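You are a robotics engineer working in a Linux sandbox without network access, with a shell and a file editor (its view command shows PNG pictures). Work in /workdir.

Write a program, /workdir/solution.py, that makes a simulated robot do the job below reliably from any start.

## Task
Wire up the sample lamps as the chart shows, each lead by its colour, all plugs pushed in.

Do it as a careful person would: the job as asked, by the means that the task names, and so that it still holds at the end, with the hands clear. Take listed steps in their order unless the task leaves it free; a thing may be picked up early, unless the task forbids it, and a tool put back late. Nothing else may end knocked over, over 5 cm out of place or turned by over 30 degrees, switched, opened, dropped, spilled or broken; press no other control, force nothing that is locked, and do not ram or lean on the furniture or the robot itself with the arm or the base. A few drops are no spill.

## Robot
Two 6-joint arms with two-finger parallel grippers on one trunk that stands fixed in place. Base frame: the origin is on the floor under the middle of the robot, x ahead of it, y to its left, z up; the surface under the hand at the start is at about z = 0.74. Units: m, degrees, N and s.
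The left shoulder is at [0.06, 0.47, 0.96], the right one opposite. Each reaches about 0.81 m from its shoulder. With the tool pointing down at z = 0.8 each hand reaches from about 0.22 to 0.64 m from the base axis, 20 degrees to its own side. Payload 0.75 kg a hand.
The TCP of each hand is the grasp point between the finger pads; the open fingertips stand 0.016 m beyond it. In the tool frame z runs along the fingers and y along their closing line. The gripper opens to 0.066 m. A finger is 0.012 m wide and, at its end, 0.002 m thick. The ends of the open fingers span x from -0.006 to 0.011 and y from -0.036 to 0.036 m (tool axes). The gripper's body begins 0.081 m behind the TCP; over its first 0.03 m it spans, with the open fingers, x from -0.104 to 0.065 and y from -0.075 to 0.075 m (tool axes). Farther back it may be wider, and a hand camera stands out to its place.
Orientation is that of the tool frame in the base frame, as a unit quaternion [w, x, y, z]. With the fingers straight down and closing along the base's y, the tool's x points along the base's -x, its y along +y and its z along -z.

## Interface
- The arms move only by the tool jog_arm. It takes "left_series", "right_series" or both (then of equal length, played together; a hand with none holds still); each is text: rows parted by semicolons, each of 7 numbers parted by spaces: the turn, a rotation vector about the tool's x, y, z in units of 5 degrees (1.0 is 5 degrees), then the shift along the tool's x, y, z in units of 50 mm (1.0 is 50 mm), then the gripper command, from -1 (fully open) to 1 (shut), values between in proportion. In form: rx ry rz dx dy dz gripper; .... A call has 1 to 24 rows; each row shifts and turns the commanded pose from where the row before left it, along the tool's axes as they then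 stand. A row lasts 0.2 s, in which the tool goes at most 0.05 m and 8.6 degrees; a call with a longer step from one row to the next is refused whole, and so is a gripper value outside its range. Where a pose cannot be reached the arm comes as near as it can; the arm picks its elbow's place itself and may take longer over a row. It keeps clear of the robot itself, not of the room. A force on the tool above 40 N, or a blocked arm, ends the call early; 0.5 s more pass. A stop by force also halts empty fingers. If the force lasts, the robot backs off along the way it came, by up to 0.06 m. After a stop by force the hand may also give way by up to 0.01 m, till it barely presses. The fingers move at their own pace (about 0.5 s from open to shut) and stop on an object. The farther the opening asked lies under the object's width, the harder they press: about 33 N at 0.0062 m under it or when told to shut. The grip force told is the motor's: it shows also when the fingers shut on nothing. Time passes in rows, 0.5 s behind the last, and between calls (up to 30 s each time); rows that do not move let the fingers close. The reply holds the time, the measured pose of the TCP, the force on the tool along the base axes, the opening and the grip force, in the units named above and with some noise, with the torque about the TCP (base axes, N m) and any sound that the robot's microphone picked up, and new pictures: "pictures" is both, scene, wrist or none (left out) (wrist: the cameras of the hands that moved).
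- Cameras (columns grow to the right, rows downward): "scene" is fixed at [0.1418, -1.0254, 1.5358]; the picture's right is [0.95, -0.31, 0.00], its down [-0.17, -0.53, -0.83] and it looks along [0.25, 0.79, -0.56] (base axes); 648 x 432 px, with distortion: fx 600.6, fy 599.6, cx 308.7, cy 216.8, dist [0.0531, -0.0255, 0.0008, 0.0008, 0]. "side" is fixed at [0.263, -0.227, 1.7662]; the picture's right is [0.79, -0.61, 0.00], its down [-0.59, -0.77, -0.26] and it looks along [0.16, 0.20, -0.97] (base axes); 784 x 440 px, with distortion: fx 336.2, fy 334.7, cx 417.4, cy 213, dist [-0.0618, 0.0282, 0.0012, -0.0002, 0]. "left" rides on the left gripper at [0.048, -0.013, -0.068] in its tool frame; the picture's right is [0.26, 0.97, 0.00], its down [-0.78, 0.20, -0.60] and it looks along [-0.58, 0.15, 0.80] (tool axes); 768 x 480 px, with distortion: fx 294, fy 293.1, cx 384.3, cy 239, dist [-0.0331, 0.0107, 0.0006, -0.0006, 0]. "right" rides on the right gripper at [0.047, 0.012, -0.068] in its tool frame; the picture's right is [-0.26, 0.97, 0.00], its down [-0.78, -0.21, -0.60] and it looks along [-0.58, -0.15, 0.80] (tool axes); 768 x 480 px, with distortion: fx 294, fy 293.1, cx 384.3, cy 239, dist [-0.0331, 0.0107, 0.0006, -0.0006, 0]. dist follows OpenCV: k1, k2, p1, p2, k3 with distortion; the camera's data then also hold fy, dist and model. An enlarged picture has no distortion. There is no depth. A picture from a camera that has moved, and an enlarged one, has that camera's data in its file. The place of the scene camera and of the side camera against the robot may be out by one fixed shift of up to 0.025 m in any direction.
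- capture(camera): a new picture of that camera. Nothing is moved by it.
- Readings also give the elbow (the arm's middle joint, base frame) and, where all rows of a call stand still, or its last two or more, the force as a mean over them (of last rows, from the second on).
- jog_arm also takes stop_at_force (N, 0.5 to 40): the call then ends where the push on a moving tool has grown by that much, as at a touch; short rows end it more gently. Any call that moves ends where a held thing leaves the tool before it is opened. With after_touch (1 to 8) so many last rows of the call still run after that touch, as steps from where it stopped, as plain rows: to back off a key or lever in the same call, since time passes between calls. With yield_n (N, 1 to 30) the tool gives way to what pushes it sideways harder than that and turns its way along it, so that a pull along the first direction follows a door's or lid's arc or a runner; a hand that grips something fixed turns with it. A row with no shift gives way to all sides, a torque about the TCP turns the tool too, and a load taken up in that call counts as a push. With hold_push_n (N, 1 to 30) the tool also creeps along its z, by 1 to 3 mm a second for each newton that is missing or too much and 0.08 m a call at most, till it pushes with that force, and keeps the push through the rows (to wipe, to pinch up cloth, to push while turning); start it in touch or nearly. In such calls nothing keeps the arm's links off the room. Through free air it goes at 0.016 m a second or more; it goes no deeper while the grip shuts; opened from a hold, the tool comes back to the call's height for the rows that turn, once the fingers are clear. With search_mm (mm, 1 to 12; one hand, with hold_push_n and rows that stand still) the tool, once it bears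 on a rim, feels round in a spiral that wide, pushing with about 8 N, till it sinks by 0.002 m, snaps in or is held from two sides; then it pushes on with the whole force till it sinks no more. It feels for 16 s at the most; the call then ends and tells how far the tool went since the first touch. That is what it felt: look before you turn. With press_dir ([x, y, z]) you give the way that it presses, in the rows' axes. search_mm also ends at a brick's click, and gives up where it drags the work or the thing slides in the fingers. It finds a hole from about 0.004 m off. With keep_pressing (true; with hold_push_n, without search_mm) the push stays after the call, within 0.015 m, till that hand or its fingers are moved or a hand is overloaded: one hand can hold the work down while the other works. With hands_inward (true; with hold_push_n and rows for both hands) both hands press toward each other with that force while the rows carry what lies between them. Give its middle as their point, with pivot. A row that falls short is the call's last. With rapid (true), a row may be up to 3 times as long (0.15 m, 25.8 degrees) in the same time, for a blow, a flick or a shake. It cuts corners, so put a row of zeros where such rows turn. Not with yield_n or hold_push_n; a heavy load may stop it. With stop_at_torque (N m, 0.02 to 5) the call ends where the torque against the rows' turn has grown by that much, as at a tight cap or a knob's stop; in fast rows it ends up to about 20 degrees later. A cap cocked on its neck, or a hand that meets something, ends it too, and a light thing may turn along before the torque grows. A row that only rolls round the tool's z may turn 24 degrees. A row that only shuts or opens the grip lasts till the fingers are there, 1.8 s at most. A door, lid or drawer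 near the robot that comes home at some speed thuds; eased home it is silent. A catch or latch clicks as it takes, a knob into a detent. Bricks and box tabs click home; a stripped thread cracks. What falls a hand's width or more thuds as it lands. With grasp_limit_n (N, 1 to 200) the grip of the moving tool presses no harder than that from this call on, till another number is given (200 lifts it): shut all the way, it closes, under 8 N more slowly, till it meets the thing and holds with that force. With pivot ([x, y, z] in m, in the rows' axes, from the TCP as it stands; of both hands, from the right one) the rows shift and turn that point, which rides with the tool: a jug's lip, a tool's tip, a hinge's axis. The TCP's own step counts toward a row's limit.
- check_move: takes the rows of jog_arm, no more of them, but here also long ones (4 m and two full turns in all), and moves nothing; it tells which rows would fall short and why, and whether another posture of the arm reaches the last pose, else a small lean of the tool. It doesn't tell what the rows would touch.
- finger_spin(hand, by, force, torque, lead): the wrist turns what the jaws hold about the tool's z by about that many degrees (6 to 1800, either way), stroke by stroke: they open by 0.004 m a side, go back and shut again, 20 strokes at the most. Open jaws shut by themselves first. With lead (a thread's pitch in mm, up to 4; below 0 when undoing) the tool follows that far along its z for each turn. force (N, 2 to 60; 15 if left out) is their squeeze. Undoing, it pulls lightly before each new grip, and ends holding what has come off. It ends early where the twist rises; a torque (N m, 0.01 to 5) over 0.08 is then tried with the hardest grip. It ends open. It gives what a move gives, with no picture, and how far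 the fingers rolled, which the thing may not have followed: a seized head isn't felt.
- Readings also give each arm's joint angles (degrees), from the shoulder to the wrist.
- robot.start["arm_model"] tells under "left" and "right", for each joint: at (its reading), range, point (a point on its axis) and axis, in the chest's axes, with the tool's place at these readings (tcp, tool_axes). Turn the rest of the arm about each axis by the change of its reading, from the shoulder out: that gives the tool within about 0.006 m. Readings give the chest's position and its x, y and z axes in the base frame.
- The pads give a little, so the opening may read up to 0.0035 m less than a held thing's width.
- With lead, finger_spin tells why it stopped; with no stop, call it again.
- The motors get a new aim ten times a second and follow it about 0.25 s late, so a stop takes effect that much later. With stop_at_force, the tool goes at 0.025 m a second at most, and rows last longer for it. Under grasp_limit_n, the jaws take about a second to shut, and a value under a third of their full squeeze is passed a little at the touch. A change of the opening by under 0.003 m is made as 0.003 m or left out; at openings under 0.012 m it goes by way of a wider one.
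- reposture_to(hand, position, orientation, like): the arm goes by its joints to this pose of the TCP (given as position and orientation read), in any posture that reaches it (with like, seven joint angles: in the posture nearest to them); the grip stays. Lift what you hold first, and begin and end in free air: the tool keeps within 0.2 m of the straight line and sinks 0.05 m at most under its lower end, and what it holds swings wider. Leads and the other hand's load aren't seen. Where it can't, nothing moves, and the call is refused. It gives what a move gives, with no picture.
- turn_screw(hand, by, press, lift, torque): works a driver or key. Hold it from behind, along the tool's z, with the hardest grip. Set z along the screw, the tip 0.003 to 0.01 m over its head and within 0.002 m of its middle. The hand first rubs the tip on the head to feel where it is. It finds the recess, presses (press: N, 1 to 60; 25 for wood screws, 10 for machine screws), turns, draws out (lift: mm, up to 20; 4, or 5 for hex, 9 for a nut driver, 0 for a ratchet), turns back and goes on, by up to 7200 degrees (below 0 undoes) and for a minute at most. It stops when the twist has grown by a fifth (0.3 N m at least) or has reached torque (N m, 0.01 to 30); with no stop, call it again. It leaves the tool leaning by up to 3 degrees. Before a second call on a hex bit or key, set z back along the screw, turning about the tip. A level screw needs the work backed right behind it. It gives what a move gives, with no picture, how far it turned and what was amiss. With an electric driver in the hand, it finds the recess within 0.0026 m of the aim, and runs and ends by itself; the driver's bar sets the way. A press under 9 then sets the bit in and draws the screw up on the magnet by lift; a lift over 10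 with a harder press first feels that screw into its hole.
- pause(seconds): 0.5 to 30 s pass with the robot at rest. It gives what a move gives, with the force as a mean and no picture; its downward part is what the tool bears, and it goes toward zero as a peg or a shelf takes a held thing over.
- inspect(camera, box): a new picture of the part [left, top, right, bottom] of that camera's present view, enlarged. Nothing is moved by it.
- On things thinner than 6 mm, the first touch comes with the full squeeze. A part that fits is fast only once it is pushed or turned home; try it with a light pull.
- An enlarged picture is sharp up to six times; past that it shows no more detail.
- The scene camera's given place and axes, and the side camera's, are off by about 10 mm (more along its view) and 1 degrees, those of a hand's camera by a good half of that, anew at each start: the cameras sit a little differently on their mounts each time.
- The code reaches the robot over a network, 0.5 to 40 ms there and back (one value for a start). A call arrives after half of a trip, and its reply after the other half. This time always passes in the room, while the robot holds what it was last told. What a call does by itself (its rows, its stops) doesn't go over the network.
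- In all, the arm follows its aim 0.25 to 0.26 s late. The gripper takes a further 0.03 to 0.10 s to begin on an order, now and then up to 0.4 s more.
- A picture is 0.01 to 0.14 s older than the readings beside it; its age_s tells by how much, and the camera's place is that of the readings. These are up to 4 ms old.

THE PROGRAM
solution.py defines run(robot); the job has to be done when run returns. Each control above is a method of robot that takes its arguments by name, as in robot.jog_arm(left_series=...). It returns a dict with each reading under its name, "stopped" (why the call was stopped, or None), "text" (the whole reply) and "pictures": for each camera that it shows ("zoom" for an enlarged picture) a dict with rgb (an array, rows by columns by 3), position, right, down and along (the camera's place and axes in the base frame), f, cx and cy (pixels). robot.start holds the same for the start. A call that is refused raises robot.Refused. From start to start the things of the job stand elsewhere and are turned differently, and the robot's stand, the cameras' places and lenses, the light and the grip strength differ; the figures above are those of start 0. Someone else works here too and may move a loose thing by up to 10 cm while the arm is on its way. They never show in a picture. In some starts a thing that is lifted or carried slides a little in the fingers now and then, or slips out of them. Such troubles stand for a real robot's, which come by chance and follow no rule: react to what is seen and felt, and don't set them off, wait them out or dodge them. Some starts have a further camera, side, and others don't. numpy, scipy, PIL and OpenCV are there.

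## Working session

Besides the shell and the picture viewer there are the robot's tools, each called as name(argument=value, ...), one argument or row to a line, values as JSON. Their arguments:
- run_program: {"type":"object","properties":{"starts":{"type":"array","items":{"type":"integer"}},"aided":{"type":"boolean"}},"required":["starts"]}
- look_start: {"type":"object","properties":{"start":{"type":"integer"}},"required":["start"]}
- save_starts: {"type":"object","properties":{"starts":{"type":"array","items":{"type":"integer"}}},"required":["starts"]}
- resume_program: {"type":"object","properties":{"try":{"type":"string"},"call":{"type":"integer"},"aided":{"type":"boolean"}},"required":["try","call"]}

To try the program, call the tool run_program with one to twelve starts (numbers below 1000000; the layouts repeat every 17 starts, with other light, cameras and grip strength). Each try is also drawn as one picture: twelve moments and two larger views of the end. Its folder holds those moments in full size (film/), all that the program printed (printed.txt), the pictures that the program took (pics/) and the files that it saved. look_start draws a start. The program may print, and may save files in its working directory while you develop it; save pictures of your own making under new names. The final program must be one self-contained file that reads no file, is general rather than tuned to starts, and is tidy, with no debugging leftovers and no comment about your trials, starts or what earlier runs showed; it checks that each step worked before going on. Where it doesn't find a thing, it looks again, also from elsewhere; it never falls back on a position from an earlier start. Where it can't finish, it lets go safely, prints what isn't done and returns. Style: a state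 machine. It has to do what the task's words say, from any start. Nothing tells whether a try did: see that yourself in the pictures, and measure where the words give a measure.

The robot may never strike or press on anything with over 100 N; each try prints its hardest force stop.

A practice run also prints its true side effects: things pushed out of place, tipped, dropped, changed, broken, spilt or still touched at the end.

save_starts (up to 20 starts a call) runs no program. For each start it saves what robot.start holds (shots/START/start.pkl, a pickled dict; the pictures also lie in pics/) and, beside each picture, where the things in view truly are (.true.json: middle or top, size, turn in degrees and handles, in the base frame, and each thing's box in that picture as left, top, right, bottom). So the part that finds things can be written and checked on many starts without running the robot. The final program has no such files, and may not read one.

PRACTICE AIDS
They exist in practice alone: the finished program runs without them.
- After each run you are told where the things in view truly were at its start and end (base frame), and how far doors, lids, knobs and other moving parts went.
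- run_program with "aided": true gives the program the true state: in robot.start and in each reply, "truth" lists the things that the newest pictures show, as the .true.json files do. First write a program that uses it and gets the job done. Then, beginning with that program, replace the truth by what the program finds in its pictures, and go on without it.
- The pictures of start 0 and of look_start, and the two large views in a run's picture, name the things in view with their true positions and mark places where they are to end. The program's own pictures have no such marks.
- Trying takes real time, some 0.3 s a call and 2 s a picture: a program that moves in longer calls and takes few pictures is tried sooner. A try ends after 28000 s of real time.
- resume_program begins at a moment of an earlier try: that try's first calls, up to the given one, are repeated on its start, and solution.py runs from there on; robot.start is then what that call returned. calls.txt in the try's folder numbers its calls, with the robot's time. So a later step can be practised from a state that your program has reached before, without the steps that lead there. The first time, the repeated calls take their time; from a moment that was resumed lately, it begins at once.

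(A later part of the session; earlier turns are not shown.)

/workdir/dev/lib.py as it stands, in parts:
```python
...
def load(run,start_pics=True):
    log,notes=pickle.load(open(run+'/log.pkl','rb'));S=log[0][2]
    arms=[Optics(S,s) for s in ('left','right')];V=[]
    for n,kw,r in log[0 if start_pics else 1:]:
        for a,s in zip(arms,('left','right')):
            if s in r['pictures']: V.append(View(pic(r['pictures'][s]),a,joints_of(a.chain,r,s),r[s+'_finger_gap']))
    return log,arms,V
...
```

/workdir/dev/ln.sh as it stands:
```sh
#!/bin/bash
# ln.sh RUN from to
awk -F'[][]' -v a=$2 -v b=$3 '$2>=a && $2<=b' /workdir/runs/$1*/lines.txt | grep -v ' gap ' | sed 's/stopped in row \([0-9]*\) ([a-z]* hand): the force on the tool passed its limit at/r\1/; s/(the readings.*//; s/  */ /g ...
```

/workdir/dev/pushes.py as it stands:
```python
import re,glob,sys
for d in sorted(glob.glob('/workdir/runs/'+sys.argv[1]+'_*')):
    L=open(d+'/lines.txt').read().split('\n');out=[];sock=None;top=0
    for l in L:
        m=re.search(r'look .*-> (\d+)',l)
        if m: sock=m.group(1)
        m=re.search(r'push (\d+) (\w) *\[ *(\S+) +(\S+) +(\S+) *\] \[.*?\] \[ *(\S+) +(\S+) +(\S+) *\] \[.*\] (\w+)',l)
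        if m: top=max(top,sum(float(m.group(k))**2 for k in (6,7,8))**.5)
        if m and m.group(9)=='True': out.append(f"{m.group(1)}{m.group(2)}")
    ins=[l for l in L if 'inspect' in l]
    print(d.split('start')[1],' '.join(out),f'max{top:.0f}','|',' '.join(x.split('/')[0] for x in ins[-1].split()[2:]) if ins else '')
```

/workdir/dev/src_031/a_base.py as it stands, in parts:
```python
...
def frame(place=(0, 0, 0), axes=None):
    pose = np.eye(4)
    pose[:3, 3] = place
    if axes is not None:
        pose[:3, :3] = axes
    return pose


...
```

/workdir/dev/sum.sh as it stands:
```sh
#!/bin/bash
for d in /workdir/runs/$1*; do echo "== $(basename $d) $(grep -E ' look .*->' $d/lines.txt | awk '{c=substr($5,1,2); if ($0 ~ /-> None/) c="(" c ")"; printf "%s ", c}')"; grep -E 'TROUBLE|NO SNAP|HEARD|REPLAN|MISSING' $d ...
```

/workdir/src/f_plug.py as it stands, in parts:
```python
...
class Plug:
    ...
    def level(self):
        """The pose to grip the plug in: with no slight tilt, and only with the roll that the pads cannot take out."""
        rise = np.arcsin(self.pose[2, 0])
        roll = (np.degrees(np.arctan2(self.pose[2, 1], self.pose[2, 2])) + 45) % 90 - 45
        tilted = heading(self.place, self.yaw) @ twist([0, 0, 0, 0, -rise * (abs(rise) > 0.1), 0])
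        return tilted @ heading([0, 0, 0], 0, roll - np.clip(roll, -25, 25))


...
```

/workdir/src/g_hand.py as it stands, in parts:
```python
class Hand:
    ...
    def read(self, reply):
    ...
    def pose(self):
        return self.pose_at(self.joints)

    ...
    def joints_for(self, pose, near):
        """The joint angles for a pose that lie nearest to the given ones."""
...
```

run_program(
  starts=[170,172,176,178,183,185],
)

```text
start 170: the program ran to its end; ended at 915 s after 468 calls; force stops 1, the hardest at 40 N; side effects: none; picture: runs/033_start170/film.png
truly, at the start (base frame, m): red lead middle [0.329, 0.059, 0.742]; red plug middle [0.402, 0.14, 0.747], turned -56.0 degrees; red plug middle [0.432, 0.098, 0.747], turned -55.0 degrees; orange lead middle [0.326, 0.353, 0.742]; orange plug middle [0.429, 0.391, 0.747], turned -83.0 degrees; orange plug middle [0.435, 0.34, 0.747], turned -83.0 degrees; blue lead middle [0.294, -0.078, 0.742]; blue plug middle [0.403, -0.062, 0.747], turned -96.0 degrees; blue plug middle [0.398, -0.114, 0.747], turned -96.0 degrees; green lead middle [0.319, -0.197, 0.742]; green plug middle [0.422, -0.158, 0.747], turned -83.0 degrees; green plug middle [0.428, -0.21, 0.747], turned -83.0 degrees; yellow lead middle [0.355, -0.379, 0.742]; yellow plug middle [0.45, -0.323, 0.747], turned -73.0 degrees; yellow plug middle [0.465, -0.373, 0.747], turned -73.0 degrees; purple lead middle [0.31, 0.011, 0.744]
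truly, at the end (base frame, m): red lead middle [0.397, 0.134, 0.756]; red plug middle [0.495, 0.22, 0.77], turned -90.0 degrees; red plug middle [0.496, 0.048, 0.77], turned -90.0 degrees; orange lead middle [0.39, 0.284, 0.754]; orange plug middle [0.496, 0.325, 0.77], turned -90.0 degrees; orange plug middle [0.495, 0.26, 0.769], turned -90.0 degrees; blue lead middle [0.394, -0.141, 0.754]; blue plug middle [0.495, -0.072, 0.769], turned -90.0 degrees; blue plug middle [0.496, -0.214, 0.77], turned -90.0 degrees; green lead middle [0.39, -0.281, 0.754]; green plug middle [0.495, -0.254, 0.77], turned -90.0 degrees; green plug middle [0.496, -0.319, 0.769], turned -90.0 degrees; yellow lead middle [0.391, -0.089, 0.755]; yellow plug middle [0.495, -0.032, 0.769], turned -90.0 degrees; yellow plug middle [0.495, -0.144, 0.771], turned -90.0 degrees; purple lead middle [0.391, 0.064, 0.753]
All leads are plugged in as the chart shows.
calls 469 time 915.0 cpu 58

start 172: the program ran to its end; ended at 849 s after 449 calls; force stops 0; side effects: none; picture: runs/033_start172/film.png
truly, at the start (base frame, m): red lead middle [0.317, 0.015, 0.744]; red plug middle [0.427, 0.029, 0.747], turned -94.0 degrees; red plug middle [0.419, -0.023, 0.747], turned -101.0 degrees; orange lead middle [0.36, 0.271, 0.742]; orange plug middle [0.47, 0.276, 0.747], turned -101.0 degrees; orange plug middle [0.46, 0.225, 0.747], turned -101.0 degrees; blue lead middle [0.325, -0.146, 0.742]; blue plug middle [0.434, -0.176, 0.747], turned -116.0 degrees; blue plug middle [0.403, -0.218, 0.747], turned -116.0 degrees; green lead middle [0.318, -0.296, 0.742]; green plug middle [0.423, -0.263, 0.747], turned -86.0 degrees; green plug middle [0.426, -0.315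, 0.747], turned -86.0 degrees; yellow lead middle [0.353, -0.372, 0.742]; yellow plug middle [0.463, -0.382, 0.747], turned -109.0 degrees; yellow plug middle [0.446, -0.431, 0.747], turned -109.0 degrees; purple lead middle [0.325, -0.099, 0.744]
truly, at the end (base frame, m): red lead middle [0.397, 0.035, 0.754]; red plug middle [0.496, 0.12, 0.77], turned -90.0 degrees; red plug middle [0.495, -0.052, 0.769], turned -90.0 degrees; orange lead middle [0.39, 0.186, 0.752]; orange plug middle [0.495, 0.225, 0.769], turned -90.0 degrees; orange plug middle [0.495, 0.16, 0.769], turned -90.0 degrees; blue lead middle [0.394, -0.241, 0.754]; blue plug middle [0.496, -0.172, 0.77], turned -90.0 degrees; blue plug middle [0.496, -0.314, 0.769], turned -90.0 degrees; green lead middle [0.39, -0.387, 0.754]; green plug middle [0.495, -0.354, 0.77], turned -90.0 degrees; green plug middle [0.496, -0.419, 0.77], turned -90.0 degrees; yellow lead middle [0.391, -0.189, 0.755]; yellow plug middle [0.495, -0.132, 0.769], turned -90.0 degrees; yellow plug middle [0.496, -0.244, 0.77], turned -90.0 degrees; purple lead middle [0.391, -0.036, 0.754]
All leads are plugged in as the chart shows.
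calls 450 time 848.8 cpu 48

start 176: the program ran to its end; ended at 880 s after 510 calls; force stops 0; side effects: none; picture: runs/033_start176/film.png
truly, at the start (base frame, m): red lead middle [0.333, 0.064, 0.742]; red plug middle [0.424, 0.125, 0.747], turned -70.0 degrees; red plug middle [0.442, 0.076, 0.747], turned -70.0 degrees; orange lead middle [0.311, 0.394, 0.742]; orange plug middle [0.416, 0.36, 0.747], turned -122.0 degrees; orange plug middle [0.388, 0.315, 0.747], turned -122.0 degrees; blue lead middle [0.257, -0.037, 0.742]; blue plug middle [0.363, -0.009, 0.747], turned -89.0 degrees; blue plug middle [0.364, -0.061, 0.747], turned -89.0 degrees; green lead middle [0.346, -0.163, 0.742]; green plug middle [0.456, -0.167, 0.747], turned -106.0 degrees; green plug middle [0.443, -0.217, 0.747], turned -106.0 degrees; yellow lead middle [0.306, -0.333, 0.742]; yellow plug middle [0.406, -0.288, 0.747], turned -80.0 degrees; yellow plug middle [0.416, -0.34, 0.747], turned -80.0 degrees; purple lead middle [0.35, -0.105, 0.75]
truly, at the end (base frame, m): red lead middle [0.397, 0.133, 0.753]; red plug middle [0.495, 0.22, 0.769], turned -89.0 degrees; red plug middle [0.495, 0.048, 0.769], turned -90.0 degrees; orange lead middle [0.39, 0.284, 0.755]; orange plug middle [0.495, 0.325, 0.769], turned -90.0 degrees; orange plug middle [0.496, 0.26, 0.769], turned -90.0 degrees; blue lead middle [0.394, -0.145, 0.753]; blue plug middle [0.495, -0.072, 0.769], turned -89.0 degrees; blue plug middle [0.495, -0.214, 0.769], turned -90.0 degrees; green lead middle [0.39, -0.292, 0.754]; green plug middle [0.496, -0.254, 0.769], turned -90.0 degrees; green plug middle [0.495, -0.319, 0.769], turned -90.0 degrees; yellow lead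 middle [0.293, -0.382, 0.742]; yellow plug middle [0.398, -0.36, 0.747], turned -91.0 degrees; yellow plug middle [0.4, -0.421, 0.747], turned -97.0 degrees; purple lead middle [0.393, 0.067, 0.759]
Not done: yellow plug in socket 9 from the left, yellow plug in socket 11 from the left
calls 460 time 880.2 cpu 67

start 178: the program ran to its end; ended at 912 s after 472 calls; force stops 0; side effects: none; picture: runs/033_start178/film.png
truly, at the start (base frame, m): red lead middle [0.295, 0.13, 0.742]; red plug middle [0.405, 0.123, 0.747], turned -107.0 degrees; red plug middle [0.39, 0.073, 0.747], turned -107.0 degrees; orange lead middle [0.259, 0.272, 0.742]; orange plug middle [0.343, 0.343, 0.747], turned -64.0 degrees; orange plug middle [0.366, 0.296, 0.747], turned -64.0 degrees; blue lead middle [0.277, -0.129, 0.742]; blue plug middle [0.373, -0.075, 0.747], turned -75.0 degrees; blue plug middle [0.387, -0.125, 0.747], turned -75.0 degrees; green lead middle [0.348, -0.099, 0.75]; green plug middle [0.451, -0.078, 0.747], turned -90.0 degrees; green plug middle [0.451, -0.13, 0.747], turned -90.0 degrees; yellow lead middle [0.254, -0.251, 0.742]; yellow plug middle [0.359, -0.284, 0.747], turned -121.0 degrees; yellow plug middle [0.332, -0.328, 0.747], turned -121.0 degrees; purple lead middle [0.283, -0.006, 0.742]
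truly, at the end (base frame, m): red lead middle [0.397, 0.134, 0.755]; red plug middle [0.496, 0.22, 0.77], turned -89.0 degrees; red plug middle [0.496, 0.048, 0.769], turned -90.0 degrees; orange lead middle [0.39, 0.288, 0.754]; orange plug middle [0.496, 0.325, 0.77], turned -90.0 degrees; orange plug middle [0.495, 0.26, 0.769], turned -90.0 degrees; blue lead middle [0.394, -0.141, 0.753]; blue plug middle [0.495, -0.072, 0.769], turned -89.0 degrees; blue plug middle [0.496, -0.214, 0.77], turned -90.0 degrees; green lead middle [0.394, -0.273, 0.76]; green plug middle [0.495, -0.254, 0.77], turned -90.0 degrees; green plug middle [0.496, -0.319, 0.77], turned -90.0 degrees; yellow lead middle [0.391, -0.087, 0.753]; yellow plug middle [0.495, -0.032, 0.769], turned -89.0 degrees; yellow plug middle [0.495, -0.144, 0.769], turned -90.0 degrees; purple lead middle [0.391, 0.063, 0.753]
All leads are plugged in as the chart shows.
calls 473 time 911.6 cpu 61

start 183: the program ran to its end; ended at 1018 s after 504 calls; force stops 0; side effects: none; picture: runs/033_start183/film.png
truly, at the start (base frame, m): red lead middle [0.404, -0.05, 0.743]; red plug middle [0.483, 0.028, 0.747], turned -58.0 degrees; red plug middle [0.507, -0.016, 0.747], turned -62.0 degrees; orange lead middle [0.361, 0.23, 0.742]; orange plug middle [0.457, 0.284, 0.747], turned -74.0 degrees; orange plug middle [0.471, 0.234, 0.747], turned -74.0 degrees; blue lead middle [0.374, -0.221, 0.742]; blue plug middle [0.476, -0.179, 0.747], turned -82.0 degrees; blue plug middle [0.482, -0.231, 0.747], turned -81.0 degrees; green lead middle [0.301, -0.266, 0.744]; green plug middle [0.407, -0.301, 0.747], turned -118.0 degrees; green plug middle [0.391, -0.315,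 0.747], turned -105.0 degrees; yellow lead middle [0.308, -0.354, 0.742]; yellow plug middle [0.41, -0.395, 0.747], turned -126.0 degrees; yellow plug middle [0.379, -0.438, 0.747], turned -126.0 degrees; purple lead middle [0.36, -0.137, 0.742]
truly, at the end (base frame, m): red lead middle [0.447, 0.034, 0.754]; red plug middle [0.546, 0.12, 0.77], turned -90.0 degrees; red plug middle [0.545, -0.052, 0.769], turned -90.0 degrees; orange lead middle [0.44, 0.189, 0.754]; orange plug middle [0.546, 0.225, 0.77], turned -90.0 degrees; orange plug middle [0.546, 0.16, 0.77], turned -90.0 degrees; blue lead middle [0.444, -0.241, 0.753]; blue plug middle [0.546, -0.172, 0.77], turned -89.0 degrees; blue plug middle [0.545, -0.314, 0.769], turned -91.0 degrees; green lead middle [0.448, -0.37, 0.755]; green plug middle [0.545, -0.419, 0.77], turned -91.0 degrees; green plug middle [0.545, -0.354, 0.771], turned -90.0 degrees; yellow lead middle [0.442, -0.188, 0.754]; yellow plug middle [0.545, -0.132, 0.769], turned -90.0 degrees; yellow plug middle [0.546, -0.244, 0.769], turned -90.0 degrees; purple lead middle [0.441, -0.034, 0.754]
All leads are plugged in as the chart shows.
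calls 505 time 1018.4 cpu 88

start 185: the program ran to its end; ended at 893 s after 458 calls; force stops 0; side effects: none; picture: runs/033_start185/film.png
truly, at the start (base frame, m): red lead middle [0.274, 0.097, 0.742]; red plug middle [0.362, 0.163, 0.747], turned -67.0 degrees; red plug middle [0.383, 0.115, 0.747], turned -67.0 degrees; orange lead middle [0.361, 0.368, 0.742]; orange plug middle [0.467, 0.396, 0.747], turned -89.0 degrees; orange plug middle [0.468, 0.344, 0.747], turned -89.0 degrees; blue lead middle [0.285, -0.024, 0.742]; blue plug middle [0.394, -0.01, 0.747], turned -96.0 degrees; blue plug middle [0.388, -0.062, 0.747], turned -96.0 degrees; green lead middle [0.353, -0.127, 0.742]; green plug middle [0.461, -0.103, 0.747], turned -91.0 degrees; green plug middle [0.459, -0.156, 0.747], turned -92.0 degrees; yellow lead middle [0.33, -0.197, 0.744]; yellow plug middle [0.435, -0.229, 0.747], turned -121.0 degrees; yellow plug middle [0.409, -0.274, 0.747], turned -123.0 degrees; purple lead middle [0.357, 0.101, 0.744]
truly, at the end (base frame, m): red lead middle [0.397, 0.181, 0.754]; red plug middle [0.496, 0.27, 0.771], turned -90.0 degrees; red plug middle [0.495, 0.098, 0.769], turned -91.0 degrees; orange lead middle [0.39, 0.337, 0.754]; orange plug middle [0.496, 0.375, 0.769], turned -90.0 degrees; orange plug middle [0.495, 0.31, 0.769], turned -90.0 degrees; blue lead middle [0.394, -0.094, 0.753]; blue plug middle [0.495, -0.022, 0.769], turned -89.0 degrees; blue plug middle [0.496, -0.164, 0.77], turned -90.0 degrees; green lead middle [0.39, -0.236, 0.755]; green plug middle [0.496, -0.204, 0.77], turned -90.0 degrees; green plug middle [0.496, -0.269, 0.77], turned -90.0 degrees; yellow lead middle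 [0.392, -0.039, 0.755]; yellow plug middle [0.495, 0.018, 0.769], turned -90.0 degrees; yellow plug middle [0.495, -0.094, 0.771], turned -90.0 degrees; purple lead middle [0.395, 0.109, 0.754]
All leads are plugged in as the chart shows.
calls 459 time 892.5 cpu 53
```

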